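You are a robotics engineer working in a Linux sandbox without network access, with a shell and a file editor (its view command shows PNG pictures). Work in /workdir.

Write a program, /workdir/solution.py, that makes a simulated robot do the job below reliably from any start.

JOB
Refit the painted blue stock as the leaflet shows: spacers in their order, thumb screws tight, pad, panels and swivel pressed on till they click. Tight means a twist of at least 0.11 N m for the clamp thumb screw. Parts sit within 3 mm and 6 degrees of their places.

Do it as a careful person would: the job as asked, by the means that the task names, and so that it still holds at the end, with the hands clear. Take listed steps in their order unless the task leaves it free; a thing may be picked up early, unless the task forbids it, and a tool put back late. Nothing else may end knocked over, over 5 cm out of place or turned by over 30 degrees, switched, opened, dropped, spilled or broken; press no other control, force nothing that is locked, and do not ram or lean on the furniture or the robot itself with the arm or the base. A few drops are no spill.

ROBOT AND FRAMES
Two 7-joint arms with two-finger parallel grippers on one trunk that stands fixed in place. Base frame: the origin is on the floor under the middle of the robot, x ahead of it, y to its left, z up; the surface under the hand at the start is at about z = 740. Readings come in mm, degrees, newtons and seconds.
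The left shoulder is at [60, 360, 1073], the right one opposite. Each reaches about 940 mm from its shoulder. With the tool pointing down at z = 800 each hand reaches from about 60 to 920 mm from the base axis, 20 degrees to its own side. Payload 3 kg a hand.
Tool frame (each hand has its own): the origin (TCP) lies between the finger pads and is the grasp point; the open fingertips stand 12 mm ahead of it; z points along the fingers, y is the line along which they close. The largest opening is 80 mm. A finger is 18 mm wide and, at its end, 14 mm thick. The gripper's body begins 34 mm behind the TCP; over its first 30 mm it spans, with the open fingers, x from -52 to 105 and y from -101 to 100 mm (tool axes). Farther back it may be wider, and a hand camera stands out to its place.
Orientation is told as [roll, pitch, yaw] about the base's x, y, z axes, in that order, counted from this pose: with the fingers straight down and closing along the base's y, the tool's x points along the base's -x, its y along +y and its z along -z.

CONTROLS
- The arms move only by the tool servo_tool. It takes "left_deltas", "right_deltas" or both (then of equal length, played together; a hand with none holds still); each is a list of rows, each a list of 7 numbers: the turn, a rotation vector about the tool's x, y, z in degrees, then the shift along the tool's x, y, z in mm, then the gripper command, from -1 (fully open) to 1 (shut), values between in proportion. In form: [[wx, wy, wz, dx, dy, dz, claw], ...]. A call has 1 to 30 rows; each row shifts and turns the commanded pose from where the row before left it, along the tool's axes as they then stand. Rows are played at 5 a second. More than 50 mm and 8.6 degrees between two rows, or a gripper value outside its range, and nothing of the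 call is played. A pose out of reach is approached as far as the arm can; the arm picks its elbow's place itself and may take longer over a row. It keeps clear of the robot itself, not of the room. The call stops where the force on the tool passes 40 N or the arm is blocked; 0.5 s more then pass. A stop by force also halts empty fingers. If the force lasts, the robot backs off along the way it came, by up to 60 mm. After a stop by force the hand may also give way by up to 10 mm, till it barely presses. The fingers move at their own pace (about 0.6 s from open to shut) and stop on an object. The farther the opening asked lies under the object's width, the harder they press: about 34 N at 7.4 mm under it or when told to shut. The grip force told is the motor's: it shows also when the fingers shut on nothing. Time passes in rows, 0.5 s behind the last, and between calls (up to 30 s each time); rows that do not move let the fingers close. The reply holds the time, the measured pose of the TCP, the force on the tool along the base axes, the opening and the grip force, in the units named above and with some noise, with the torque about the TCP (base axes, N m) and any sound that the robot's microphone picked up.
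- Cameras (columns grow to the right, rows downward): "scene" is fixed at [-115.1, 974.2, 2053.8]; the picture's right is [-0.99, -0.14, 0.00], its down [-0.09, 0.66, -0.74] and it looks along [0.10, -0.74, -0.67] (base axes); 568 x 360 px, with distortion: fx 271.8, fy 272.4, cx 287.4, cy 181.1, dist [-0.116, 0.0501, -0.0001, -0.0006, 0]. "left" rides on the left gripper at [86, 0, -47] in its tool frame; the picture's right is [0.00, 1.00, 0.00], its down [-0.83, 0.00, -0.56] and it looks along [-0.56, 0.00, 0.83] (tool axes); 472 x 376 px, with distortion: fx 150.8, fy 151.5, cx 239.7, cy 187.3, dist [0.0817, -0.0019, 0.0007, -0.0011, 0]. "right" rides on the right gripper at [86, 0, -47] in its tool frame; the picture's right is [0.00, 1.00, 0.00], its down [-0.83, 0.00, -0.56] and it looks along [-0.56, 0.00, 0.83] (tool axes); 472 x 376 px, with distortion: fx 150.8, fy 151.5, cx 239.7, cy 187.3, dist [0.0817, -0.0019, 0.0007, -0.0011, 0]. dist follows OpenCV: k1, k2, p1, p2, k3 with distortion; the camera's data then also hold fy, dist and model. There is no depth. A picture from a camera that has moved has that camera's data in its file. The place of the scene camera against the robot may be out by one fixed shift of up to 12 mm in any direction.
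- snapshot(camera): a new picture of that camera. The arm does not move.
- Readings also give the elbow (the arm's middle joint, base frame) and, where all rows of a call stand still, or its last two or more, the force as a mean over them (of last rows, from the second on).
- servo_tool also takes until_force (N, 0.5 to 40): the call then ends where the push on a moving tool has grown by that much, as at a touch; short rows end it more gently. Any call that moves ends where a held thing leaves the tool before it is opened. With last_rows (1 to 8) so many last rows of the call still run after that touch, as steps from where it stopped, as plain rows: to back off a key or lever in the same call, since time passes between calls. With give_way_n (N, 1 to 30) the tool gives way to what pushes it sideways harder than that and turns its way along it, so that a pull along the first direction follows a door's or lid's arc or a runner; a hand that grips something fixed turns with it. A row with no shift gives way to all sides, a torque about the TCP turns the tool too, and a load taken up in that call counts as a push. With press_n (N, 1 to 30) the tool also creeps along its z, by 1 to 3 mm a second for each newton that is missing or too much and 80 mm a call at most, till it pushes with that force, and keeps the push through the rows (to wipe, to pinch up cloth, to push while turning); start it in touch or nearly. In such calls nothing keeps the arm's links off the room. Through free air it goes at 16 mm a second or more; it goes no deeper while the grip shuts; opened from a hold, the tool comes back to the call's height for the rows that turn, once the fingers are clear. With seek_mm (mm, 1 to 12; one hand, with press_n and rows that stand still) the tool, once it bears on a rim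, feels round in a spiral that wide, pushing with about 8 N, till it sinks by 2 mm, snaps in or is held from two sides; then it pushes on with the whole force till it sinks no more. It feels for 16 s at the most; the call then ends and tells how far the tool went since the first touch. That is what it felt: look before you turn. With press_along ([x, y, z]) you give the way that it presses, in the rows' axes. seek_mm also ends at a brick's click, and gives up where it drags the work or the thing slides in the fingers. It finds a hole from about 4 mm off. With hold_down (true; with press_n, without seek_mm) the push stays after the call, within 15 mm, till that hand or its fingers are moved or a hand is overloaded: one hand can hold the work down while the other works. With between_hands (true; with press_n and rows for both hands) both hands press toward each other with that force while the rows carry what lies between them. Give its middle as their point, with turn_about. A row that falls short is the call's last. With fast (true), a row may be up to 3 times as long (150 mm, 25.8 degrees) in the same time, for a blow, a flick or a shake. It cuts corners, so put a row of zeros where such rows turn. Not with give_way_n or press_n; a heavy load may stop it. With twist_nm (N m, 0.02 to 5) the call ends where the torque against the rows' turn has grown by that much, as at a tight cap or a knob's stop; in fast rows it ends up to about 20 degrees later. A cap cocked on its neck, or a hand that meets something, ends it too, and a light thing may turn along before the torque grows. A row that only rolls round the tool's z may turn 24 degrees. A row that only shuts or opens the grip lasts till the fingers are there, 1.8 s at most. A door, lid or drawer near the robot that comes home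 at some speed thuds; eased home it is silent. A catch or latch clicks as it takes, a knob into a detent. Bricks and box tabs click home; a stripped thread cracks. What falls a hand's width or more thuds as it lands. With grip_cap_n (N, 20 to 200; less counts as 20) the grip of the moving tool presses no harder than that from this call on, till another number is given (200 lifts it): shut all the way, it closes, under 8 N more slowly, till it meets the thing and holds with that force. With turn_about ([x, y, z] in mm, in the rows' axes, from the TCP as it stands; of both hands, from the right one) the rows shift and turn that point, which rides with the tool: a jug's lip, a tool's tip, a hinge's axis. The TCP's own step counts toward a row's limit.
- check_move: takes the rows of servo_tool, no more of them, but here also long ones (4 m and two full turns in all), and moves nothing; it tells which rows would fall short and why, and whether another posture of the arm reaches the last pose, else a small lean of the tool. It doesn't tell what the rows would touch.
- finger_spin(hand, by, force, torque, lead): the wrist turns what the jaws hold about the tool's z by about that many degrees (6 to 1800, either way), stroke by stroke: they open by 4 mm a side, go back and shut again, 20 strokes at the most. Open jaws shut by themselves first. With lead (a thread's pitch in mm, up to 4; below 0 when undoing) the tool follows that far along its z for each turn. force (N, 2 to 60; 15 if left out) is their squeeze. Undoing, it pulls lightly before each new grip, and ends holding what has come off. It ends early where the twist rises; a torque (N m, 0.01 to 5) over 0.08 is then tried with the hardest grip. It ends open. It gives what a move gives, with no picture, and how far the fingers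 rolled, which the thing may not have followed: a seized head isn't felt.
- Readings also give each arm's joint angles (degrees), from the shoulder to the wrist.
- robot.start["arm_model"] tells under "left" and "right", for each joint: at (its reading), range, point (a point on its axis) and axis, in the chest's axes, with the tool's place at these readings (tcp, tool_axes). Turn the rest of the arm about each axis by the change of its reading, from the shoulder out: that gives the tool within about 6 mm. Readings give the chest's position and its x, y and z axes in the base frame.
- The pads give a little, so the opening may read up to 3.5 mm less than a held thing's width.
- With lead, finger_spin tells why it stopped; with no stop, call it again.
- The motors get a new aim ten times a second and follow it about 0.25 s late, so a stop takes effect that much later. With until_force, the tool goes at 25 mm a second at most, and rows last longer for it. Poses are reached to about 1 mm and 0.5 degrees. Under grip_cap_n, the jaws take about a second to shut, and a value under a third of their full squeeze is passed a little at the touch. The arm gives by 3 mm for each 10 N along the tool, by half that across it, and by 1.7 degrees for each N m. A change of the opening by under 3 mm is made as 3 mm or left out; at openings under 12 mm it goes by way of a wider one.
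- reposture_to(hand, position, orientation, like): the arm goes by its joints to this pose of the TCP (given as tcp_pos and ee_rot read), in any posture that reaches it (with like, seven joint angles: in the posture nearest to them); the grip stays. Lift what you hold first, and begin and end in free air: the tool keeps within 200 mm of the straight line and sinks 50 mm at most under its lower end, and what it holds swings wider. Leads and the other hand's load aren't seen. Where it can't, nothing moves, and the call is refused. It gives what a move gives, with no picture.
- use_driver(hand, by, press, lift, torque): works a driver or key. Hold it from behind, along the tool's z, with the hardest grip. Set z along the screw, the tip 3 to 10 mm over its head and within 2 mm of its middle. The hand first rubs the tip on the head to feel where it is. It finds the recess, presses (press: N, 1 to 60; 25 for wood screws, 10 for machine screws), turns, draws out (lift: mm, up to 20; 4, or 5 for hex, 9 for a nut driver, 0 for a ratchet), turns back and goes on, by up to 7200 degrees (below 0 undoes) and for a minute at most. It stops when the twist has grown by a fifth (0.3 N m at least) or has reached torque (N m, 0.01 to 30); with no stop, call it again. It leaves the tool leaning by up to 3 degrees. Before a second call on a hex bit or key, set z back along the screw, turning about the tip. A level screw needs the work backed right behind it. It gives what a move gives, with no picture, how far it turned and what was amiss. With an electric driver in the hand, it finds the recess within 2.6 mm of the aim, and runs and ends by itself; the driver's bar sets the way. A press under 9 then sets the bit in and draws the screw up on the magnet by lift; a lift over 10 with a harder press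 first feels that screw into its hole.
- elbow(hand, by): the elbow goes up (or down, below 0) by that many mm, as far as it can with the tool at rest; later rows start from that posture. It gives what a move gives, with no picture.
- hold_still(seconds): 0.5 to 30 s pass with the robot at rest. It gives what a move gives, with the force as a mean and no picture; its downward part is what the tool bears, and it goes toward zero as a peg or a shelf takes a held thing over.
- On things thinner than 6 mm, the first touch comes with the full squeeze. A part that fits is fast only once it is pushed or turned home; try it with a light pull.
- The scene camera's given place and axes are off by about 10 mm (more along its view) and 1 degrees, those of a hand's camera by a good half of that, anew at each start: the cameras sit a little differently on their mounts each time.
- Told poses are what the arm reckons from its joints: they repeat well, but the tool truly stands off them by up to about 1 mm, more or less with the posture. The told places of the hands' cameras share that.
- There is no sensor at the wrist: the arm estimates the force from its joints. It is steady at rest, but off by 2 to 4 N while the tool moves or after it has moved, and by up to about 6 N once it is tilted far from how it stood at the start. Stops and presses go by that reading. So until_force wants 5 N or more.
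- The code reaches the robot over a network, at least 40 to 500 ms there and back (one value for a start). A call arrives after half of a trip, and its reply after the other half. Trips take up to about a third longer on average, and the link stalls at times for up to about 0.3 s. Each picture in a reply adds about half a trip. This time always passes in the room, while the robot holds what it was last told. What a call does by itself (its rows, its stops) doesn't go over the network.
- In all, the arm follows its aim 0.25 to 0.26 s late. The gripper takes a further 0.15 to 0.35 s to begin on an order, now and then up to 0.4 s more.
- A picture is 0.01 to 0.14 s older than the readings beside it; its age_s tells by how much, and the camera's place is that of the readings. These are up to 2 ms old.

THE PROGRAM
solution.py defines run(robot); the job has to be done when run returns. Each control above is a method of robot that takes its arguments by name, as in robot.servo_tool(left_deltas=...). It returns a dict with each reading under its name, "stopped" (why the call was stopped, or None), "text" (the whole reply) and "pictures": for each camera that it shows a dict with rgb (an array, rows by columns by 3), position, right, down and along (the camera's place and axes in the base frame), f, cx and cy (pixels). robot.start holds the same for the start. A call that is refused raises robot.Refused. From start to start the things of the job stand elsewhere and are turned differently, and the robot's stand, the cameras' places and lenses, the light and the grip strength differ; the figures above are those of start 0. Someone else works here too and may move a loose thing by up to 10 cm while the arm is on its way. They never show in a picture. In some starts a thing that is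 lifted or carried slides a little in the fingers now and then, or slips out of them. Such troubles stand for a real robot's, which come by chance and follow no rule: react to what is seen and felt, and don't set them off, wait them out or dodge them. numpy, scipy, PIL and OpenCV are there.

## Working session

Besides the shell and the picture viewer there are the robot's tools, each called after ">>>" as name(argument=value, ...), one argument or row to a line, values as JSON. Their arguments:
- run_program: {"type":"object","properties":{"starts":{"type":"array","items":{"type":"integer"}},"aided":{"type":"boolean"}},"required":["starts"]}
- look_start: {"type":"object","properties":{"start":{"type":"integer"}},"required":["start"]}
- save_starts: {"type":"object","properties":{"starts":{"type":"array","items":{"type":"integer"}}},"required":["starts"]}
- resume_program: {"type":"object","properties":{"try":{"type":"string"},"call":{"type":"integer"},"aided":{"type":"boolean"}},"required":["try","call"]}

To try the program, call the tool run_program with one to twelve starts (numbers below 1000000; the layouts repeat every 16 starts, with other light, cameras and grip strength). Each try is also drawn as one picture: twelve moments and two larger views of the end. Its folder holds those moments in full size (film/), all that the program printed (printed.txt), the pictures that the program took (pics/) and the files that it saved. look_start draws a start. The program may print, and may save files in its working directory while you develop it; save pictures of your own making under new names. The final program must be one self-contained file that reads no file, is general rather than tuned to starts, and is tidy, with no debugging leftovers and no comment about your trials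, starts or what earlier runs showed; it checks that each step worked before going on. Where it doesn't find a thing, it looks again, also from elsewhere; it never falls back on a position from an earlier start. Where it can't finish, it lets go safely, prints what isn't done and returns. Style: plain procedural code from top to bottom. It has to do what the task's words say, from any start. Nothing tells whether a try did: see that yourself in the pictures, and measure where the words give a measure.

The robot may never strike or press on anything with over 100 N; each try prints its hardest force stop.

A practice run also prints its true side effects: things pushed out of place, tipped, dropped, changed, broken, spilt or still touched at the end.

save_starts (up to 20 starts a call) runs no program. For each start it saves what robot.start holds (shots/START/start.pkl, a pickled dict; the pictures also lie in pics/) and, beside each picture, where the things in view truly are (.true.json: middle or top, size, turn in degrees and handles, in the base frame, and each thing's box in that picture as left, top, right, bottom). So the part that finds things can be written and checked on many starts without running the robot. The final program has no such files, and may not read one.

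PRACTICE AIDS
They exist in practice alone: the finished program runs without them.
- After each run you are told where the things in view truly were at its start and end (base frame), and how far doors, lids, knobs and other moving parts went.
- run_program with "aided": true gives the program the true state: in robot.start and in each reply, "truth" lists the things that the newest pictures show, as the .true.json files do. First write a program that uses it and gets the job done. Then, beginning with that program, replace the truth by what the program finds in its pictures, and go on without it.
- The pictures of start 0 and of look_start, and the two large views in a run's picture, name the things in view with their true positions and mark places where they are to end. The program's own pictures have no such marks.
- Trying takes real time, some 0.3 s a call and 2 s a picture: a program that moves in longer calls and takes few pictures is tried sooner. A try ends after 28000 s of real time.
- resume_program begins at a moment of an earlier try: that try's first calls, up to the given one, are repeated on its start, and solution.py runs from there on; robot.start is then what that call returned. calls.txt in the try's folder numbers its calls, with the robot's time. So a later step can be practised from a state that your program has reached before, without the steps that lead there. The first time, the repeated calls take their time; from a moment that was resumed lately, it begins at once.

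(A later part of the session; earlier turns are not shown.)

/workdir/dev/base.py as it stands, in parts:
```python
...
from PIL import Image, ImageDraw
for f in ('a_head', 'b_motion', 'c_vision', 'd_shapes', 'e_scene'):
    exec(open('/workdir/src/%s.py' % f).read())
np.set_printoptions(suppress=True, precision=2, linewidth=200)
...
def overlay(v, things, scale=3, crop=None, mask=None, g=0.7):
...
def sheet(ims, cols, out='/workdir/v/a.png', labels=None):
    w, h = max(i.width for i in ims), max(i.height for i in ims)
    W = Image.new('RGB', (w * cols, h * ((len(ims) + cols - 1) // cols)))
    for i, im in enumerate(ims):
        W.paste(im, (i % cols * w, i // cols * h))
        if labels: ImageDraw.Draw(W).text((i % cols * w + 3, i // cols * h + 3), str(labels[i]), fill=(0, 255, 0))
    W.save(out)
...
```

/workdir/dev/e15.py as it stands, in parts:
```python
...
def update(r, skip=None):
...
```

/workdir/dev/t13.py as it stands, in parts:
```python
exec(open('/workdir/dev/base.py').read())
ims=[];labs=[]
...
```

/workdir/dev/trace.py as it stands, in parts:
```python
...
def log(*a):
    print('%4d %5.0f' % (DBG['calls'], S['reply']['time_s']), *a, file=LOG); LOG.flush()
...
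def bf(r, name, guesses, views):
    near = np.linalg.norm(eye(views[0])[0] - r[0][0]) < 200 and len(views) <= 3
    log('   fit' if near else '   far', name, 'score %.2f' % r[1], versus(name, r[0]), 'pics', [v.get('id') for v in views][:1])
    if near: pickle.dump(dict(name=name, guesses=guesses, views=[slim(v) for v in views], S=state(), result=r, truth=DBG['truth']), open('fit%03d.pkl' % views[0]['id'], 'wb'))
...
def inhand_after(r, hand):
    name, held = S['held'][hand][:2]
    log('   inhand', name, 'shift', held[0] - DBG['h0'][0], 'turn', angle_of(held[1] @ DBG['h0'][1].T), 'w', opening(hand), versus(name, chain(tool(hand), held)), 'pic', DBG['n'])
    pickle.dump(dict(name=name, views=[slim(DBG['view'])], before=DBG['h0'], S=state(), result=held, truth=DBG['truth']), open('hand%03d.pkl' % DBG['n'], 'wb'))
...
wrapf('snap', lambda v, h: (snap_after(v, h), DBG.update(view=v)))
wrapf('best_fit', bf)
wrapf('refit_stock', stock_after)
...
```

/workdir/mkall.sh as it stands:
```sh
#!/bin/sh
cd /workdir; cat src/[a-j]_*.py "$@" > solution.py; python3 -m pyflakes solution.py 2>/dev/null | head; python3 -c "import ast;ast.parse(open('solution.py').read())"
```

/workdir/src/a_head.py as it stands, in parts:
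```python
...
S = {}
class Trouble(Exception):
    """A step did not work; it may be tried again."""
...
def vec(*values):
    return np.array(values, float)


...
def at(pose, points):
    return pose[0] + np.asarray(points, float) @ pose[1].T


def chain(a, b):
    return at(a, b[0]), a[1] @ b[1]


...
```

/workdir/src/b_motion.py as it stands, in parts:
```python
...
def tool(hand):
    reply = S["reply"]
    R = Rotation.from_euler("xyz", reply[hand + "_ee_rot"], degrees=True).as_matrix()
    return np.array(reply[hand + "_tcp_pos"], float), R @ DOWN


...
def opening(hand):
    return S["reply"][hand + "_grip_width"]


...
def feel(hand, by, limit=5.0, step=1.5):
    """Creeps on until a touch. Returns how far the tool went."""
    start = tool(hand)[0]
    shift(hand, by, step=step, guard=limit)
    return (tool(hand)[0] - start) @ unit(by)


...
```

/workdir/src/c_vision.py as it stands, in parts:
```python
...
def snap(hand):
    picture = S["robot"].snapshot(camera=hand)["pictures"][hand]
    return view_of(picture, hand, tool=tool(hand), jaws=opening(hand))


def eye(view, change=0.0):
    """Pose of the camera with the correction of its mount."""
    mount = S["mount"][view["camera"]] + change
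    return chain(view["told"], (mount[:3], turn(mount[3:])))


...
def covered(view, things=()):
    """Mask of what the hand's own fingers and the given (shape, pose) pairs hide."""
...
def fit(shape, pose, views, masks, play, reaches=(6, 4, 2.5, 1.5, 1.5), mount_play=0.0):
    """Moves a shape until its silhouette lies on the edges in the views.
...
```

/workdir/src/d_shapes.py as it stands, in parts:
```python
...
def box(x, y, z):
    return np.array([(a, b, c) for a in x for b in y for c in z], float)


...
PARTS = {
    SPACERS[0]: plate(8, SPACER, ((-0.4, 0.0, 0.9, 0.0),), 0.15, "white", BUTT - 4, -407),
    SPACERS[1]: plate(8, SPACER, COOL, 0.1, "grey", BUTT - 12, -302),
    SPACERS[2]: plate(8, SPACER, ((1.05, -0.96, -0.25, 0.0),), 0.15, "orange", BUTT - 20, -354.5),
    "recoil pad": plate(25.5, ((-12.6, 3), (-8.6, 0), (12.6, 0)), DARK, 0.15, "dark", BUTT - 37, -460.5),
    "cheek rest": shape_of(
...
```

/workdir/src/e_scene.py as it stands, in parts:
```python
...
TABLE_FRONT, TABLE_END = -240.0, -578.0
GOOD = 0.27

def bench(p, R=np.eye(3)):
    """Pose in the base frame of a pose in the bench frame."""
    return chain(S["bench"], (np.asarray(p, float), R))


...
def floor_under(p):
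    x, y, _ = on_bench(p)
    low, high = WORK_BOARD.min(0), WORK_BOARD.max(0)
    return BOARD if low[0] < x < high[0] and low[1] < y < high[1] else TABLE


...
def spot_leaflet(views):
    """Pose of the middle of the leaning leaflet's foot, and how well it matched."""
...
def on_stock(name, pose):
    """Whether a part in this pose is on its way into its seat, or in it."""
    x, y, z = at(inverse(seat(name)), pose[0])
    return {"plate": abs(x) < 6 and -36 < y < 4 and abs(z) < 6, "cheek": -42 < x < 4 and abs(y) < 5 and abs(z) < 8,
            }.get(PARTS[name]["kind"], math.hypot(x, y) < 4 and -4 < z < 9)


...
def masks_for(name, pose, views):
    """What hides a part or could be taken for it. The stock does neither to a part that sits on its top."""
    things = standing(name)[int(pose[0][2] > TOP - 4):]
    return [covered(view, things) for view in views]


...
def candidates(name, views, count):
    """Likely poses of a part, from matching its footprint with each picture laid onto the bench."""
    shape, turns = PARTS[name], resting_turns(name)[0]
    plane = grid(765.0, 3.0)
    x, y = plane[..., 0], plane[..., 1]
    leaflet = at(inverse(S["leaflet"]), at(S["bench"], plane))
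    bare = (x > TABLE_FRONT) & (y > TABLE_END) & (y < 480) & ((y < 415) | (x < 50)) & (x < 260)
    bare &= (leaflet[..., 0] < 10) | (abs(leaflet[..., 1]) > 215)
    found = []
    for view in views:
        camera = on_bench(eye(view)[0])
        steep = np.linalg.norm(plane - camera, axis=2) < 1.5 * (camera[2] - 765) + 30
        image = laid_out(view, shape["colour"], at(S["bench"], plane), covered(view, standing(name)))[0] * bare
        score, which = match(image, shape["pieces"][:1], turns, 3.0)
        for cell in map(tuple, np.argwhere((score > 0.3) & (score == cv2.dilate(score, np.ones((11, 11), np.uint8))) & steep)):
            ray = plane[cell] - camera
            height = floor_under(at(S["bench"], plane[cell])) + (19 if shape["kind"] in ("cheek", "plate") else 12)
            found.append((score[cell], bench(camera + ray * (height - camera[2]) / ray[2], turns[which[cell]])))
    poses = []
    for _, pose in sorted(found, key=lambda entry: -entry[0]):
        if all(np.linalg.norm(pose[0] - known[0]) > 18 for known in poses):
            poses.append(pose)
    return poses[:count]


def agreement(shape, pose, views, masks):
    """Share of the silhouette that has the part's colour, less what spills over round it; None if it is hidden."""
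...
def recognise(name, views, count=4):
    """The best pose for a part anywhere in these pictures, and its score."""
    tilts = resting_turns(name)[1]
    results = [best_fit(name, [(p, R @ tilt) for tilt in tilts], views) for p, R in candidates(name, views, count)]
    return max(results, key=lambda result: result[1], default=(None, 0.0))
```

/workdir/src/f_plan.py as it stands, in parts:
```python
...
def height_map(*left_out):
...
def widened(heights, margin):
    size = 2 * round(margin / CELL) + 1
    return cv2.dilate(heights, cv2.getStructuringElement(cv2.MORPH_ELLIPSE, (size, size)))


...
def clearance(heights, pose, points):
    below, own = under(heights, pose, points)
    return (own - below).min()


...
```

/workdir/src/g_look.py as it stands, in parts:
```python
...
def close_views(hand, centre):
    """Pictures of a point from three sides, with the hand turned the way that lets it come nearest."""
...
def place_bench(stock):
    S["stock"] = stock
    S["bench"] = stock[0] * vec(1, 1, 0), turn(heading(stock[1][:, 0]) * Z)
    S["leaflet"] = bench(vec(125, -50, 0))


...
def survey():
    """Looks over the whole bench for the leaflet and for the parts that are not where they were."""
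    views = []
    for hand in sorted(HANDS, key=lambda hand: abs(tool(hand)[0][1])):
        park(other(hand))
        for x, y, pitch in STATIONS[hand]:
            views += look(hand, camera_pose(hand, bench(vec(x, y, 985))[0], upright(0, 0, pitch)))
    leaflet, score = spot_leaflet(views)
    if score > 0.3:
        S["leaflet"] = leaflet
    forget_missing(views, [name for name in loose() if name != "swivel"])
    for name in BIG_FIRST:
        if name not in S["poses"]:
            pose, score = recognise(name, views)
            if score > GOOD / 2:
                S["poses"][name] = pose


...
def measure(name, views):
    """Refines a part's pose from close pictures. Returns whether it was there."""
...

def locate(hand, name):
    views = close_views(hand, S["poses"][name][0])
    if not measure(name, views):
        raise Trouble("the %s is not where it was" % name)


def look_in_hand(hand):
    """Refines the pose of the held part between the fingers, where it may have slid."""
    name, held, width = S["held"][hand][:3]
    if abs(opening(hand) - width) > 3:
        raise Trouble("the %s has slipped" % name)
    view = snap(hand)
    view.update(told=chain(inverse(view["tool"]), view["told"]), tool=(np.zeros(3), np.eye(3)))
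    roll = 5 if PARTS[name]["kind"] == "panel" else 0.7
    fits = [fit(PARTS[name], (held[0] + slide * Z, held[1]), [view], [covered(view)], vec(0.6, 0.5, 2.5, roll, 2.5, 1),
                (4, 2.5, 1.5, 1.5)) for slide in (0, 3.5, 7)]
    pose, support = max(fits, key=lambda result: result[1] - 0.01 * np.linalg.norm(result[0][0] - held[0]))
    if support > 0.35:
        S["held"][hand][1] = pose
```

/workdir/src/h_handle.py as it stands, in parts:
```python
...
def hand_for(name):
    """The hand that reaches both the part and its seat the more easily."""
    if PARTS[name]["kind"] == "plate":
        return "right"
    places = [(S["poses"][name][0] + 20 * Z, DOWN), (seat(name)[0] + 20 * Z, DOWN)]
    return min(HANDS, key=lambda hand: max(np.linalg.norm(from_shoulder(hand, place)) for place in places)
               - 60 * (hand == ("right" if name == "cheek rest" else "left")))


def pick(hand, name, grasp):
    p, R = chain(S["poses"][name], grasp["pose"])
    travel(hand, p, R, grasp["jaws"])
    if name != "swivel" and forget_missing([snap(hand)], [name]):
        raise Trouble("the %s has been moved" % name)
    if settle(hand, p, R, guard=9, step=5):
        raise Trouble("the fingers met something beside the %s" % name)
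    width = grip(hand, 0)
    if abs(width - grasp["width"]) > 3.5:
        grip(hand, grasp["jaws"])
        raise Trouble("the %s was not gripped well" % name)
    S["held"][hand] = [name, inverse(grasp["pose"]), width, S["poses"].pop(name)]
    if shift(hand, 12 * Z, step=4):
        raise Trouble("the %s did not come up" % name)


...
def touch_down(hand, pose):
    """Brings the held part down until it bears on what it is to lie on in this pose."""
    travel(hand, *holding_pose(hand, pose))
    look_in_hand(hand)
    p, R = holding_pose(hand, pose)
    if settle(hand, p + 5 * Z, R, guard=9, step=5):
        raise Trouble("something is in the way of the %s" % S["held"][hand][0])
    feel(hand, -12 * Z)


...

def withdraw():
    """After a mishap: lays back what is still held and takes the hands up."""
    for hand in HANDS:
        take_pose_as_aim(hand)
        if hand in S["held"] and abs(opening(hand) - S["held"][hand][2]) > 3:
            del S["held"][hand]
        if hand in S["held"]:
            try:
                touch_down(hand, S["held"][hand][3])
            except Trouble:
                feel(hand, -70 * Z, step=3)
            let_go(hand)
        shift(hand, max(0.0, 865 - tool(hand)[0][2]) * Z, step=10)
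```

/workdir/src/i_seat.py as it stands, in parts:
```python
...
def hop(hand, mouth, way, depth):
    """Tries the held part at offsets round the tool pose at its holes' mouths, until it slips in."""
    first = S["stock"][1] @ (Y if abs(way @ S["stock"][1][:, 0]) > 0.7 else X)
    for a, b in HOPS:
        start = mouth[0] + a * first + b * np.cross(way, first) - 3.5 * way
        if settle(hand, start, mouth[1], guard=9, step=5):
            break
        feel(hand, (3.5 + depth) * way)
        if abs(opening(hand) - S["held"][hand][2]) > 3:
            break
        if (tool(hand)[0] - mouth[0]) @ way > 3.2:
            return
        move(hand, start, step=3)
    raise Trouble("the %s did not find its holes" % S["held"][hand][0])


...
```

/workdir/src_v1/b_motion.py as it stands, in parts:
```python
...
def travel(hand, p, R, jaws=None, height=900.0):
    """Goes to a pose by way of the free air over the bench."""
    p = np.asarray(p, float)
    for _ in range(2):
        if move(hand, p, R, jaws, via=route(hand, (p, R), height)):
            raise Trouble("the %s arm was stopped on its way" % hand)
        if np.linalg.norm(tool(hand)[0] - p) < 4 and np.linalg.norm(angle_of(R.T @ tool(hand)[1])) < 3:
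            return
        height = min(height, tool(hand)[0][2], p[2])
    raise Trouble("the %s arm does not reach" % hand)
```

```bash
cd /workdir; cat > lg.sh <<'E'
#!/bin/sh
d=$(ls -d /workdir/runs/*start$1/ | tail -1); cut -c1-${2:-200} ${d}log.txt
E
chmod +x lg.sh; ./lg.sh 5 | head -120
```

```text
  29    28 calibrated right [ 6.5  6.2  6.5  0.4 -0.6  0.1] [149.2 133.9 113.8]
  29    28    stock [  0.    0.  784.8] yaw -0.1 err [ 0.9  0.6 -0.2] yaw 0.0
  59    60 calibrated left [-4.1 -3.   3.6  0.4  0.1 -0.3] [161.5 144.5 117.9]
  59    60    stock [  0.    0.  786.5] yaw 0.0 err [-0.9 -1.5  1.5] yaw 0.0
  59    60   survey
  89    88    leaflet [154. -88.   0.] -7.5 score 0.59
  89    88    far cheek rest score 0.54 at [-127.2 -144.1  772.2] yaw 178.8 tilt 2.7 | err [0.5 0.8 1.1] true yaw 88.0 tilt 0 pics [15]
  89    88    far cheek rest score 0.14 at [-131.1 -194.8  771.7] yaw -1.7 tilt 1.4 | err [ 45.5 -51.1   0.1] true yaw 88.0 tilt 0 pics [15]
  89    88    far cheek rest score 0.26 at [-127.4 -160.3  769.4] yaw 178.4 tilt 1.0 | err [  0.4 -15.3  -1.2] true yaw 88.0 tilt 0 pics [15]
  89    88    far carbon panel score 0.53 at [ 21.8 212.  761.1] yaw 76.8 tilt 0.7 | err [-0.2 -1.5  1.7] true yaw 167.0 tilt 0 pics [15]
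  89    88    far carbon panel score 0.13 at [ 77.7 198.4 760.6] yaw 75.3 tilt 2.7 | err [ 55.7 -15.1   1.2] true yaw 167.0 tilt 0 pics [15]
  89    88    far carbon panel score 0.33 at [-19.7 221.6 760.9] yaw 77.1 tilt 3.9 | err [-41.8   8.1   1.5] true yaw 167.0 tilt 0 pics [15]
  89    88    far carbon panel score 0.08 at [ 86.1 187.  755.9] yaw 58.8 tilt 10.7 | err [ 64.1 -26.4  -3.5] true yaw 167.0 tilt 0 pics [15]
  89    88    far rubber panel score 0.66 at [119.5 178.9 748.8] yaw 88.7 tilt 23.0 | err [ 0.2 -1.6  0.7] true yaw -1.0 tilt 25 pics [15]
  89    88    far rubber panel score 0.27 at [196.   70.3 754.8] yaw 80.1 tilt 14.4 | err [  75.6 -109.9    6.8] true yaw -1.0 tilt 25 pics [15]
  89    88    far rubber panel score 0.38 at [199.1  91.1 764.3] yaw 95.6 tilt 57.2 | err [ 77.6 -90.2  15.4] true yaw -1.0 tilt 25 pics [15]
  89    88    far first thumb screw score 0.46 at [-96.6 230.4 767. ] yaw -52.9 tilt 67.3 | err [ 0.4 -1.8  0.2] true yaw -104.0 tilt 66 pics [15]
  89    88    far first thumb screw score 0.19 at [187.9  80.3 761.1] yaw -39.2 tilt 79.8 | err [ 282.4 -152.3   -3.1] true yaw -104.0 tilt 66 pics [15]
  89    88    far first thumb screw score 0.27 at [-175.3  349.5  757.5] yaw 36.1 tilt 86.4 | err [-1.9 -0.1 -9.2] true yaw -131.0 tilt 90 pics [15]
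  89    88    far first thumb screw score 0.13 at [-239.6 -372.5  752.1] yaw -177.3 tilt 115.0 | err [-148.5 -615.1   -4.6] true yaw -104.0 tilt 66 pics [15]
  89    88    far second thumb screw score 0.19 at [187.9  80.3 761.1] yaw -39.2 tilt 79.8 | err [ 282.4 -152.3   -3.1] true yaw -104.0 tilt 66 pics [15]
  89    88    far second thumb screw score 0.27 at [-175.3  349.5  757.5] yaw 36.1 tilt 86.4 | err [-1.9 -0.1 -9.2] true yaw -131.0 tilt 90 pics [15]
  89    88    far second thumb screw score 0.13 at [-239.6 -372.5  752.1] yaw -177.3 tilt 115.0 | err [-148.5 -615.1   -4.6] true yaw -104.0 tilt 66 pics [15]
  89    88    far second thumb screw score 0.09 at [-239.1 -170.9  753.7] yaw -175.9 tilt 118.5 | err [-147.9 -414.1   -2.4] true yaw -104.0 tilt 66 pics [15]
  89    88 PART white spacer real 41
 103   112    fit cheek rest score 0.38 at [-128.1 -146.1  772.3] yaw 178.6 tilt 0.9 | err [-0.4 -1.1  0.9] true yaw 88.0 tilt 0 pics [22]
 104   112   carry cheek rest to [-120. -105.  771.] yaw -180
 104   112   pick left cheek rest cost 3.1 lean [-0.1 -0.9] yaw -91 at [0.8 0.  4. ] cant 0
 110   123    picked w 30.6
 113   127    inhand cheek rest shift [-0.1  0.3  0.6] turn [ 0.3  1.  -0.4] w 30.6 at [-120.  -104.7  835.7] yaw 90.8 tilt 1.1 | err [-1.2 -0.9  0.8] true yaw 0.0 tilt 1 pic 26
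 118   134      feel left [ -0.  -0. -12.] went 3.8 at [-119.9 -104.4  777. ] F [-1.3 -0.6 -0.6] stop
 134   154    stock [  1.8   1.8 785.1] yaw -0.1 err [0.9 0.2 0.1] yaw 0.0
 146   163    fit white spacer score 0.28 at [  10.4 -404.6  771.5] yaw -0.0 tilt 0.4 | err [0.8 0.9 0.5] true yaw 0.0 tilt 90 pics [30]
 147   163   pick right white spacer cost 10.0 lean [-0.4 -0.1] yaw -0 at [ 0.  0. 20.] cant 0
 154   171    picked w 7.1
 157   174    inhand white spacer shift [0.1 0.3 4.9] turn [-0.   0.9  0.5] w 7.1 at [   3.1 -212.5  817.1] yaw -0.7 tilt 0.7 | err [ 1.3 -0.  -4.9] true yaw 0.0 tilt 89 pic 34
 160   180      feel right [ -0.  -0. -12.] went 8.7 at [   3.1 -213.9  792. ] F [ 0.2 -0.6  0.2] stop
 161   181      press right 12 at [   3.8 -213.7  791.2] F [-0.7 -2.  11.1]
 165   187      feel right [ 0.  11.5  0. ] went 12.1 at [   2.8 -199.4  805.1] F [-1.2  0.  -0.6] 
 166   189      feel right [ 0. 22.  0.] went 16.1 at [   3.1 -183.3  804.3] F [ 0.4 -1.8 -0.6] stop
 174   203      feel right [ 0.1 34.2  0. ] went 25.6 at [   3.6 -184.   795.7] F [ 0.4 -0.8 -0.2] stop
 188   213    stock [  1.6   3.4 785.1] yaw -0.2 err [0.7 0.9 0.1] yaw 0.0
 188   213    fit white spacer score 0.68 at [   2.1 -168.4  785.7] yaw 0.0 tilt 0.9 | err [0.3 0.  1.7] true yaw 0.0 tilt 90 pics [35]
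 188   213   home white spacer
 188   213 PART grey spacer real 87
 200   220    stock [  1.9   3.3 785.1] yaw -0.1 err [0.9 0.7 0.1] yaw 0.0
 212   231    fit grey spacer score 0.42 at [  10.4 -298.7  772.1] yaw 0.0 tilt 2.5 | err [0.7 1.7 1.1] true yaw 0.0 tilt 90 pics [41]
 213   231   pick right grey spacer cost 10.0 lean [ 2.4 -0.3] yaw 0 at [ 0.  0. 20.] cant 0
 219   238    picked w 7.1
 221   239       STOP stopped in row 1 (right hand): the held thing left the tool; the commanded pose is now the measured one
 221   239 TROUBLE <run_path>.Trouble: the right arm was stopped on its way ['f', 'refit', 'bring', 'bring_spacer', 'slide_in', 'level', 'touch_down', 'travel']
 223   241   survey
 252   267    leaflet [154. -88.   0.] -6.0 score 0.60
 252   267    far grey spacer score 0.18 at [ 143.5 -228.   761.5] yaw 84.0 tilt 1.2 | err [136.8  71.5  -9.5] true yaw 0.0 tilt 90 pics [45]
 252   267    far grey spacer score 0.20 at [178.   56.5 760.7] yaw 83.1 tilt 1.2 | err [171.  356.1 -10.3] true yaw 0.0 tilt 90 pics [45]
 252   267    far grey spacer score 0.12 at [167.2 -23.4 761.4] yaw 84.9 tilt 2.0 | err [160.3 276.2  -9.6] true yaw 0.0 tilt 90 pics [45]
 252   267    far grey spacer score 0.14 at [159.1 -95.5 761.6] yaw 83.6 tilt 1.3 | err [152.3 204.1  -9.4] true yaw 0.0 tilt 90 pics [45]
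 252   267 PART grey spacer real 109
 266   283    stock [  1.6   3.2 785.2] yaw -0.2 err [0.7 0.7 0.2] yaw 0.0
 266   283 TROUBLE <run_path>.Trouble: the right hand cannot get a close look ['f', 'refit', 'bring', 'bring_spacer', 'fetch', 'locate', 'close_views']
 268   285   survey
 298   313    leaflet [166. -88.   0.] -12.0 score 0.45
 298   313 PART grey spacer real 125
 311   326    stock [  1.8   3.3 785.1] yaw -0.1 err [0.8 0.7 0.1] yaw 0.0
 311   326 TROUBLE <run_path>.Trouble: the right hand cannot get a close look ['f', 'refit', 'bring', 'bring_spacer', 'fetch', 'locate', 'close_views']
 313   328   survey
 342   353    leaflet [166. -88.   0.] -12.0 score 0.44
 342   353 PART grey spacer real 140
 355   366    stock [  1.8   3.4 785. ] yaw -0.1 err [0.9 0.8 0. ] yaw 0.0
 355   366 TROUBLE <run_path>.Trouble: the right hand cannot get a close look ['f', 'refit', 'bring', 'bring_spacer', 'fetch', 'locate', 'close_views']
 357   369   survey
 386   395    leaflet [166. -84.   0.] -12.0 score 0.44
 386   395 PART grey spacer real 154
 399   409    stock [  1.7   3.3 784.8] yaw -0.1 err [ 0.7  0.7 -0.2] yaw 0.0
 399   409 TROUBLE <run_path>.Trouble: the right hand cannot get a close look ['f', 'refit', 'bring', 'bring_spacer', 'fetch', 'locate', 'close_views']
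 401   411   survey
 430   437    leaflet [166. -88.   0.] -12.0 score 0.44
 430   437 PART grey spacer real 169
 443   449    stock [  1.7   3.5 784.6] yaw -0.1 err [ 0.8  1.  -0.4] yaw 0.0
 443   449 TROUBLE <run_path>.Trouble: the right hand cannot get a close look ['f', 'refit', 'bring', 'bring_spacer', 'fetch', 'locate', 'close_views']
 445   451   survey
 474   477    leaflet [166. -84.   0.] -12.0 score 0.44
 475   479 END real 184
```

```bash
cd /workdir; python3 - <<'E'
s=open('dev/base.py').read()
s=s.replace("for f in ('a_head', 'b_motion', 'c_vision', 'd_shapes', 'e_scene'):\n    exec(open('/workdir/src/%s.py' % f).read())","for f in sorted(glob.glob('/workdir/src/[a-j]_*.py')):\n    exec(compile(open(f).read(), f, 'exec'))")
s+='''
def rundir(s): return sorted(glob.glob('/workdir/runs/*_start%s' % s))[-1]
def load(f):
    d = pickle.load(open(f, 'rb')); S.update(d['S'])
    for v in d['views']: v['raw'] = v['rgb']; v['rgb'] = v['rgb'].astype(np.float32)
    return d
def fingers_on(im, v, scale):
    m = cv2.resize(covered(v), None, fx=scale, fy=scale, interpolation=cv2.INTER_NEAREST); e = m - cv2.erode(m, np.ones((3, 3), np.uint8))
    a = np.array(im); a[e > 0] = (255, 0, 0); return Image.fromarray(a)
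'''
open('dev/base.py','w').write(s)
E
cat > dev/t14.py <<'E'
exec(open('/workdir/dev/base.py').read())
D=rundir(5); ims=[]
for f in sorted(glob.glob(D+'/hand*.pkl')):
    d=load(f); v=d['views'][0]
    ims.append(fingers_on(overlay(v,[(PARTS[d['name']],d['before'])],2),v,2)); 
d=load(sorted(glob.glob(D+'/survey*.pkl'))[1])
for v in d['views'][:3]+d['views'][-1:]: ims.append(fingers_on(overlay(v,[(dict(pieces=[box((0,1),(-210,210),(740,741))]),S['leaflet'])],2),v,2))
sheet(ims,3)
E
python3 dev/t14.py
```

```text
(no output)
```

View /workdir/v/a.png

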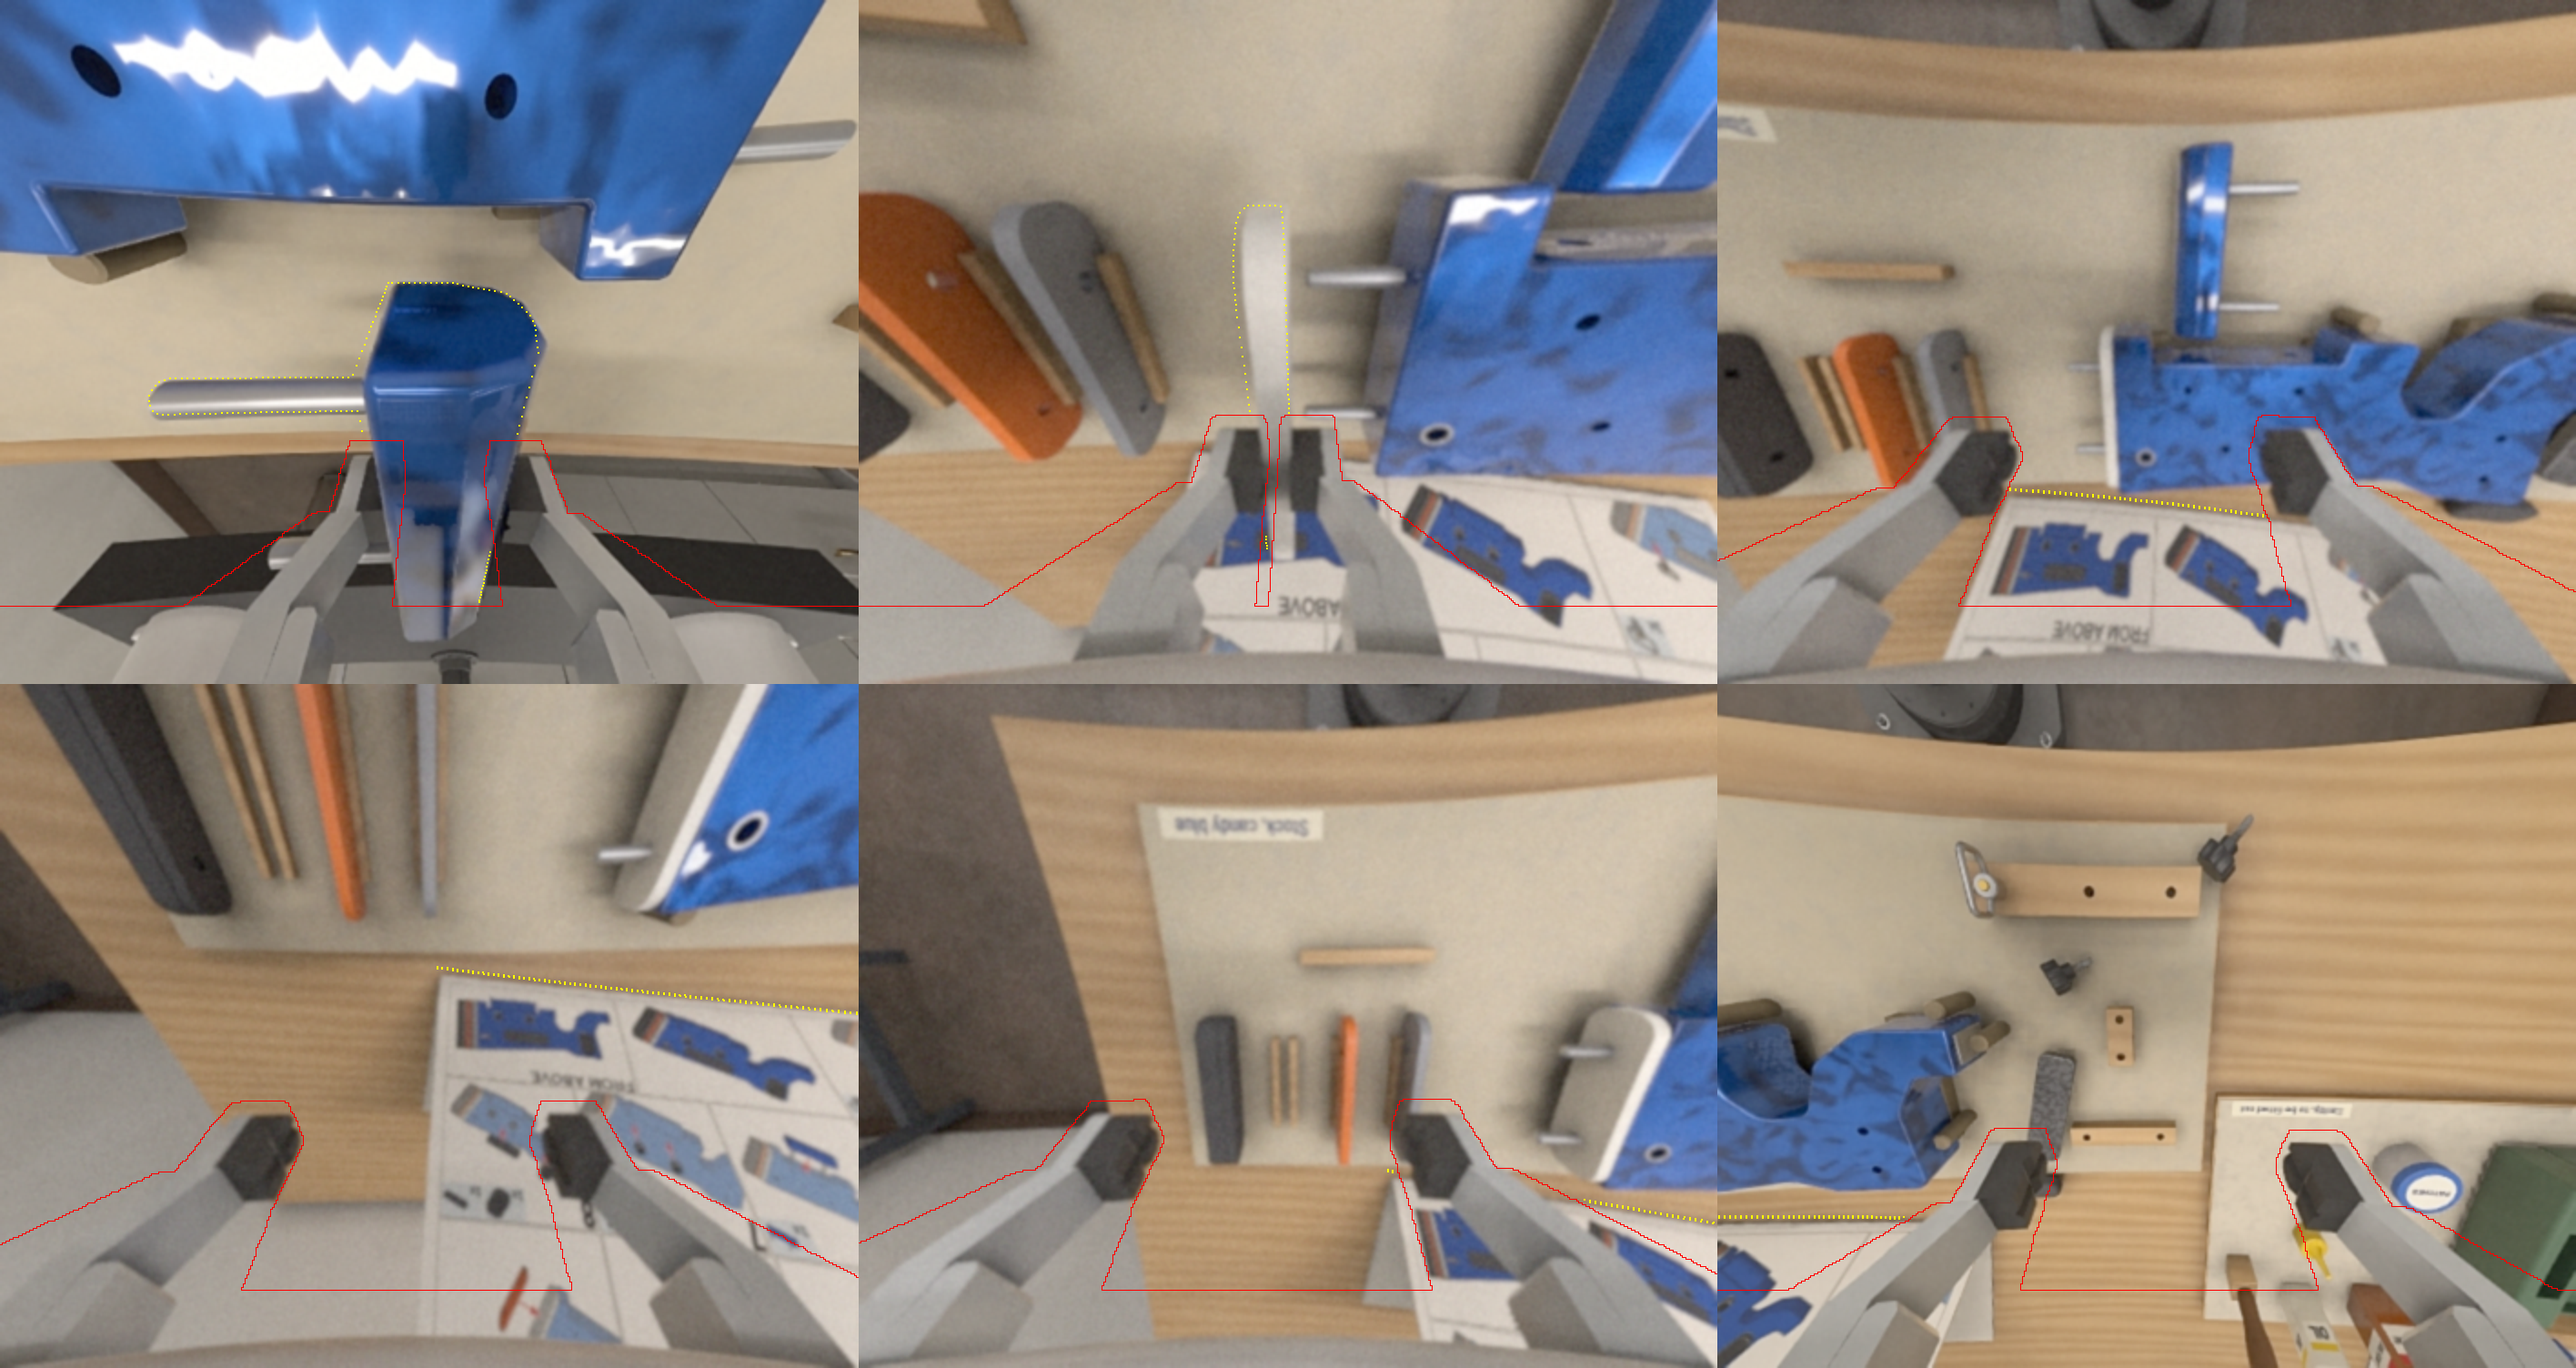

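```bash
cd /workdir; cat > ed.py <<'E'
import sys
def sub(f, a, b, n=1):
    f = f if '/' in f else [x for x in __import__('glob').glob('/workdir/src/%s_*.py' % f)][0]
    s = open(f).read()
    assert s.count(a) >= 1, ('missing', f, a)
    assert n == 0 or s.count(a) == n, ('count', s.count(a), f, a)
    open(f, 'w').write(s.replace(a, b))
def fn(f, name, text):
    import re
    f = [x for x in __import__('glob').glob('/workdir/src/%s_*.py' % f)][0]
    s = open(f).read()
    m = re.search(r'^def %s\(.*?(?=^\S|\Z)' % name, s, re.S | re.M)
    m2 = re.search(r'^def %s\(.*?\n(?=\n\n\S|\Z)' % name, s, re.S | re.M)
    assert m2, name
    end = m2.end()
    if not text: end = min(len(s), end + 2)
    open(f, 'w').write(s[:m2.start()] + (text.strip('\n') + '\n' if text else '') + s[end:])
E
python3 - <<'E'
from ed import *
sub('e','GOOD = 0.27','GOOD = 0.2')
fn('e','best_fit','''
def supported(name, pose):
    """Whether a part could rest in this pose: neither sunk into the bench nor hanging in the air."""
    if on_stock(name, pose):
        return True
    points = at(pose, PARTS[name]["points"])
    sunk = max(floor_under(p) - p[2] for p in points[np.argsort(points[:, 2])[:8]])
    return sunk < 6 and clearance(widened(height_map(name), 4), pose, PARTS[name]["hull"]) < 5


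def best_fit(name, guesses, views):
    """Fits a part from each guess. Returns the best pose and its score."""
    shape = PARTS[name]
    near = sorted(views, key=lambda view: np.linalg.norm(eye(view)[0] - guesses[0][0]))[:3]
    masks = masks_for(name, guesses[0], near)
    play = vec(6, 6, 5, 15, 15, 15) if shape["kind"] in ("screw", "panel") else vec(6, 6, 2, 1.5, 1.5, 8)
    rough = sorted((fit(shape, guess, near, masks, play, (7, 5, 4, 2.5)) for guess in guesses), key=lambda r: -r[1])
    fine = [fit(shape, pose, near, masks, play, (3, 2, 1.5)) for pose, _ in rough[:3]]
    return max(((pose, support * (agreement(shape, pose, near, masks) or 0) * (1 if supported(name, pose) else 0.5))
                for pose, support in fine), key=lambda result: result[1])
''')
sub('e','bare &= (leaflet[..., 0] < 10)','bare &= (leaflet[..., 0] < 0)')
sub('g','''    leaflet, score = spot_leaflet(views)
    if score > 0.3:
        S["leaflet"] = leaflet
''','''    leaflet, score = spot_leaflet(views)
    if score > S["leaflet score"]:
        S["leaflet"], S["leaflet score"] = leaflet, score
''')
sub('g','''    S["leaflet"] = bench(vec(125, -50, 0))''','''    S["leaflet"], S["leaflet score"] = bench(vec(125, -50, 0)), 0.3''')
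fn('g','locate','''
def locate(hand, name):
    """Measures a part from close by, following it where it lies a little way off."""
    for _ in range(3):
        expected = S["poses"][name][0]
        try:
            views = close_views(hand, expected)
        except Trouble:
            del S["poses"][name]
            raise
        if not measure(name, views):
            pose, score = recognise(name, views)
            if score < GOOD / 2:
                break
            S["poses"][name] = pose
        elif np.linalg.norm(S["poses"][name][0] - expected) < 25:
            return
    S["poses"].pop(name, None)
    raise Trouble("the %s is not where it was" % name)
''')
sub('g','''    view = snap(hand)
    view.update(''','''    if PARTS[name]["kind"] == "plate":
        return
    view = snap(hand)
    view.update(''')
sub('h','p + 5 * Z, R, guard=9, step=5','p + 8 * Z, R, guard=9, step=5')
sub('h','feel(hand, -12 * Z)\n','feel(hand, -14 * Z)\n')
sub('h','''            del S["held"][hand]
''','''            name, held, _, origin = S["held"].pop(hand)
            p, R = chain(tool(hand), held)
            S["poses"][name] = origin if np.linalg.norm((p - origin[0])[:2]) < 30 else (vec(p[0], p[1], origin[0][2]), R)
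''')
sub('j','''                withdraw()
                survey()
''','''                withdraw()
                if "slipped" not in str(trouble):
                    survey()
''')
sub('f','''        raise Trouble("the %s arm was stopped on its way" % hand)''','''        check_grip(hand)
        raise Trouble("the %s arm was stopped on its way" % hand)''')
sub('g','''    name, held, width = S["held"][hand][:3]
    if abs(opening(hand) - width) > 3:
        raise Trouble("the %s has slipped" % name)
''','''    check_grip(hand)
    name, held = S["held"][hand][:2]
''')
sub('i','''        if abs(opening(hand) - S["held"][hand][2]) > 3:
            break
''','''        check_grip(hand)
''')
sub('h','''        raise Trouble("the %s did not come up" % name)''','''        check_grip(hand)
        raise Trouble("the %s did not come up" % name)''')
sub('h','''        raise Trouble("something is in the way''','''        check_grip(hand)
        raise Trouble("something is in the way''')
sub('h','''    feel(hand, -14 * Z)
''','''    feel(hand, -14 * Z)
    check_grip(hand)
''')
open('src/b_motion.py','a').write('''

def check_grip(hand):
    if hand in S["held"]:
        name, _, width, _ = S["held"][hand]
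        if "left the tool" in (S["reply"]["stopped"] or "") or abs(opening(hand) - width) > 3:
            S["held"][hand][2] = math.inf
            raise Trouble("the %s has slipped" % name)
''')
sub('dev/trace.py',"    log('   inhand', name,","    if PARTS[name]['kind'] == 'plate': return\n    log('   inhand', name,")
sub('dev/trace.py',"    log('   fit' if near","    if near or r[1] > 0.1: log('   fit' if near")
E
./mkall.sh dev/trace.py
```

```text
(no output)
```

>>> run_program(
  starts=[5,0,1,3],
  aided=true,
)

```text
start 5: the program ran to its end; ended at 752 s after 698 calls; force stops 2, the hardest at 40 N; side effects: none; picture: runs/036_start5/film.png
truly, at the start (base frame, mm): white butt spacer middle [685.0, -264.0, 771.0], turned 0.0 degrees; grey butt spacer middle [685.0, -159.0, 771.0], turned 0.0 degrees; orange butt spacer middle [685.0, -212.0, 771.0], turned 0.0 degrees; blue cheek rest middle [523.0, -3.0, 771.0], turned 88.0 degrees; black recoil pad middle [685.0, -318.0, 771.0], turned 0.0 degrees; clamp thumb screw middle [492.0, 499.0, 766.0], turned -131.0 degrees; clamp thumb screw middle [573.0, 384.0, 762.0], turned -104.0 degrees; carbon side panel middle [697.0, 355.0, 760.0], turned 167.0 degrees; rubber grip panel middle [795.0, 322.0, 750.0], turned -1.0 degrees; push button swivel middle [519.0, 345.0, 784.0], turned 0.0 degrees; blue butt stock middle [676.0, 143.0, 785.0], turned -90.0 degrees; beige work board middle [630.0, 70.0, 764.0], turned -90.0 degrees; brass rod guide middle [765.0, 595.0, 767.0], turned -90.0 degrees; wooden rod handle middle [910.0, 545.0, 811.0], turned -90.0 degrees
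truly, at the end (base frame, mm): white butt spacer middle [679.0, -27.0, 784.0], turned 0.0 degrees; grey butt spacer middle [678.0, -35.0, 784.0], turned 0.0 degrees; orange butt spacer middle [679.0, -43.0, 784.0], turned 0.0 degrees; blue cheek rest middle [557.0, 62.0, 771.0], turned 1.0 degrees; black recoil pad middle [680.0, -70.0, 778.0], turned 4.0 degrees; clamp thumb screw middle [492.0, 499.0, 766.0], turned -131.0 degrees; clamp thumb screw middle [573.0, 384.0, 762.0], turned -104.0 degrees; carbon side panel middle [697.0, 356.0, 760.0], turned 167.0 degrees; rubber grip panel middle [795.0, 322.0, 750.0], turned -1.0 degrees; push button swivel middle [519.0, 346.0, 784.0], turned 0.0 degrees; brass rod guide middle [765.0, 595.0, 767.0], turned -90.0 degrees; patch tin middle [765.0, 690.0, 767.0], turned -90.0 degrees
trying again: the right hand met something on its way down
trying again: the left arm was stopped on its way
trying again: the left arm does not reach
trying again: the left arm was stopped on its way
trying again: the left arm does not reach
trying again: the left arm does not reach
not done: recoil pad, cheek rest, first thumb screw, second thumb screw, rubber panel, carbon panel, swivel

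start 0: the program ran to its end; ended at 939 s after 821 calls; force stops 0; side effects: none; picture: runs/036_start0/film.png
truly, at the start (base frame, mm): white butt spacer middle [685.0, -314.0, 771.0], turned 0.0 degrees; grey butt spacer middle [685.0, -209.0, 771.0], turned 0.0 degrees; orange butt spacer middle [685.0, -262.0, 771.0], turned 0.0 degrees; blue cheek rest middle [513.0, -399.0, 771.0], turned 156.0 degrees; black recoil pad middle [685.0, -368.0, 771.0], turned 0.0 degrees; clamp thumb screw middle [567.0, 453.0, 765.0], turned 56.0 degrees; clamp thumb screw middle [528.0, 129.0, 765.0], turned -60.0 degrees; carbon side panel middle [745.0, 370.0, 764.0], turned 167.0 degrees; rubber grip panel middle [584.0, 346.0, 763.0], turned 107.0 degrees; push button swivel middle [519.0, 295.0, 784.0], turned 0.0 degrees; blue butt stock middle [676.0, 92.0, 785.0], turned -90.0 degrees; beige work board middle [630.0, 20.0, 764.0], turned -90.0 degrees
truly, at the end (base frame, mm): white butt spacer middle [678.0, -78.0, 784.0], turned -1.0 degrees; grey butt spacer middle [679.0, -86.0, 784.0], turned -1.0 degrees; orange butt spacer middle [679.0, -94.0, 784.0], turned -1.0 degrees; blue cheek rest middle [631.0, 20.0, 785.0], turned -92.0 degrees; black recoil pad middle [678.0, -112.0, 785.0], turned -1.0 degrees; clamp thumb screw middle [569.0, 452.0, 766.0], turned -32.0 degrees; clamp thumb screw middle [530.0, 131.0, 766.0], turned 28.0 degrees; carbon side panel middle [746.0, 371.0, 764.0], turned 167.0 degrees; rubber grip panel middle [585.0, 346.0, 762.0], turned 106.0 degrees; push button swivel middle [520.0, 295.0, 784.0], turned 0.0 degrees; brass rod guide middle [765.0, 545.0, 767.0], turned -90.0 degrees; patch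 tin middle [765.0, 640.0, 767.0], turned -90.0 degrees
trying again: the cheek rest is not in its seat
trying again: the cheek rest cannot be gripped for its seat
trying again: the cheek rest cannot be gripped for its seat
trying again: the cheek rest cannot be gripped for its seat
trying again: the cheek rest cannot be gripped for its seat
trying again: the cheek rest cannot be gripped for its seat
not done: cheek rest, first thumb screw, second thumb screw, rubber panel, carbon panel, swivel

start 1: the program ran to its end; ended at 1156 s after 980 calls; force stops 0; side effects: none; picture: runs/036_start1/film.png
truly, at the start (base frame, mm): white butt spacer middle [585.0, -214.0, 771.0], turned 0.0 degrees; grey butt spacer middle [585.0, -109.0, 771.0], turned 0.0 degrees; orange butt spacer middle [585.0, -162.0, 771.0], turned 0.0 degrees; blue cheek rest middle [417.0, -44.0, 771.0], turned 140.0 degrees; black recoil pad middle [585.0, -268.0, 771.0], turned 0.0 degrees; clamp thumb screw middle [358.0, 242.0, 749.0], turned -129.0 degrees; clamp thumb screw middle [474.0, 114.0, 765.0], turned -51.0 degrees; carbon side panel middle [637.0, 502.0, 764.0], turned -179.0 degrees; rubber grip panel middle [444.0, 339.0, 762.0], turned 69.0 degrees; push button swivel middle [419.0, 395.0, 784.0], turned 0.0 degrees; blue butt stock middle [576.0, 192.0, 785.0], turned -90.0 degrees; stock leaflet middle [813.0, 136.0, 873.0], turned -89.0 degrees; beige work board middle [530.0, 120.0, 764.0], turned -90.0 degrees; wooden rod handle middle [810.0, 595.0, 811.0], turned -90.0 degrees
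truly, at the end (base frame, mm): white butt spacer middle [577.0, 24.0, 784.0], turned 0.0 degrees; blue cheek rest middle [441.0, 214.0, 771.0], turned -90.0 degrees; black recoil pad middle [577.0, -9.0, 785.0], turned 0.0 degrees; clamp thumb screw middle [358.0, 242.0, 749.0], turned -129.0 degrees; carbon side panel middle [637.0, 504.0, 764.0], turned -179.0 degrees; rubber grip panel middle [444.0, 341.0, 762.0], turned 69.0 degrees; push button swivel middle [419.0, 397.0, 784.0], turned 0.0 degrees; brass rod guide middle [665.0, 645.0, 767.0], turned -90.0 degrees; patch tin middle [665.0, 740.0, 767.0], turned -90.0 degrees; blue butt stock middle [575.0, 196.0, 785.0], turned -90.0 degrees; wooden rod handle middle [810.0, 595.0, 811.0], turned -90.0 degrees; yellow spout cap middle [760.0, 665.0, 772.0], turned -90.0 degrees
trying again: a part has been moved
trying again: the pad did not find the rods
trying again: the pad did not find the rods
trying again: there is no way to move the first thumb screw
trying again: there is no way to move the first thumb screw
trying again: there is no way to move the first thumb screw
trying again: there is no way to move the first thumb screw
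trying again: there is no way to move the first thumb screw
trying again: there is no way to move the first thumb screw
not done: cheek rest, first thumb screw, second thumb screw, rubber panel, carbon panel, swivel

start 3: the program ran to its end; ended at 411 s after 393 calls; force stops 0; side effects: painted screw1 on the floor; picture: runs/036_start3/film.png
truly, at the start (base frame, mm): white butt spacer middle [635.0, -364.0, 771.0], turned 0.0 degrees; grey butt spacer middle [635.0, -259.0, 771.0], turned 0.0 degrees; orange butt spacer middle [635.0, -312.0, 771.0], turned 0.0 degrees; blue cheek rest middle [458.0, -405.0, 771.0], turned -170.0 degrees; black recoil pad middle [635.0, -418.0, 771.0], turned 0.0 degrees; clamp thumb screw middle [766.0, 186.0, 749.0], turned -37.0 degrees; clamp thumb screw middle [477.0, 54.0, 766.0], turned 89.0 degrees; carbon side panel middle [755.0, 100.0, 748.0], turned -87.0 degrees; rubber grip panel middle [563.0, 367.0, 762.0], turned -144.0 degrees; push button swivel middle [469.0, 245.0, 784.0], turned 0.0 degrees; blue butt stock middle [626.0, 43.0, 785.0], turned -90.0 degrees; beige work board middle [580.0, -30.0, 764.0], turned -90.0 degrees
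truly, at the end (base frame, mm): white butt spacer middle [616.0, -163.0, 797.0], turned 51.0 degrees; grey butt spacer middle [651.0, -260.0, 771.0], turned 25.0 degrees; orange butt spacer middle [673.0, -308.0, 771.0], turned 25.0 degrees; blue cheek rest middle [552.0, -469.0, 771.0], turned -145.0 degrees; black recoil pad middle [718.0, -404.0, 771.0], turned 25.0 degrees; carbon side panel middle [755.0, 100.0, 748.0], turned -87.0 degrees; rubber grip panel middle [321.0, 274.0, 762.0], turned -119.0 degrees; patch tin middle [715.0, 590.0, 767.0], turned -90.0 degrees; yellow spout cap middle [810.0, 515.0, 772.0], turned -90.0 degrees
trying again: the right hand met something on its way down
trying again: the stock is not where it was
trying again: the stock is not where it was
trying again: the stock is not where it was
trying again: the stock is not where it was
trying again: the stock is not where it was
not done: white spacer, grey spacer, orange spacer, recoil pad, cheek rest, first thumb screw, second thumb screw, rubber panel, carbon panel, swivel
```

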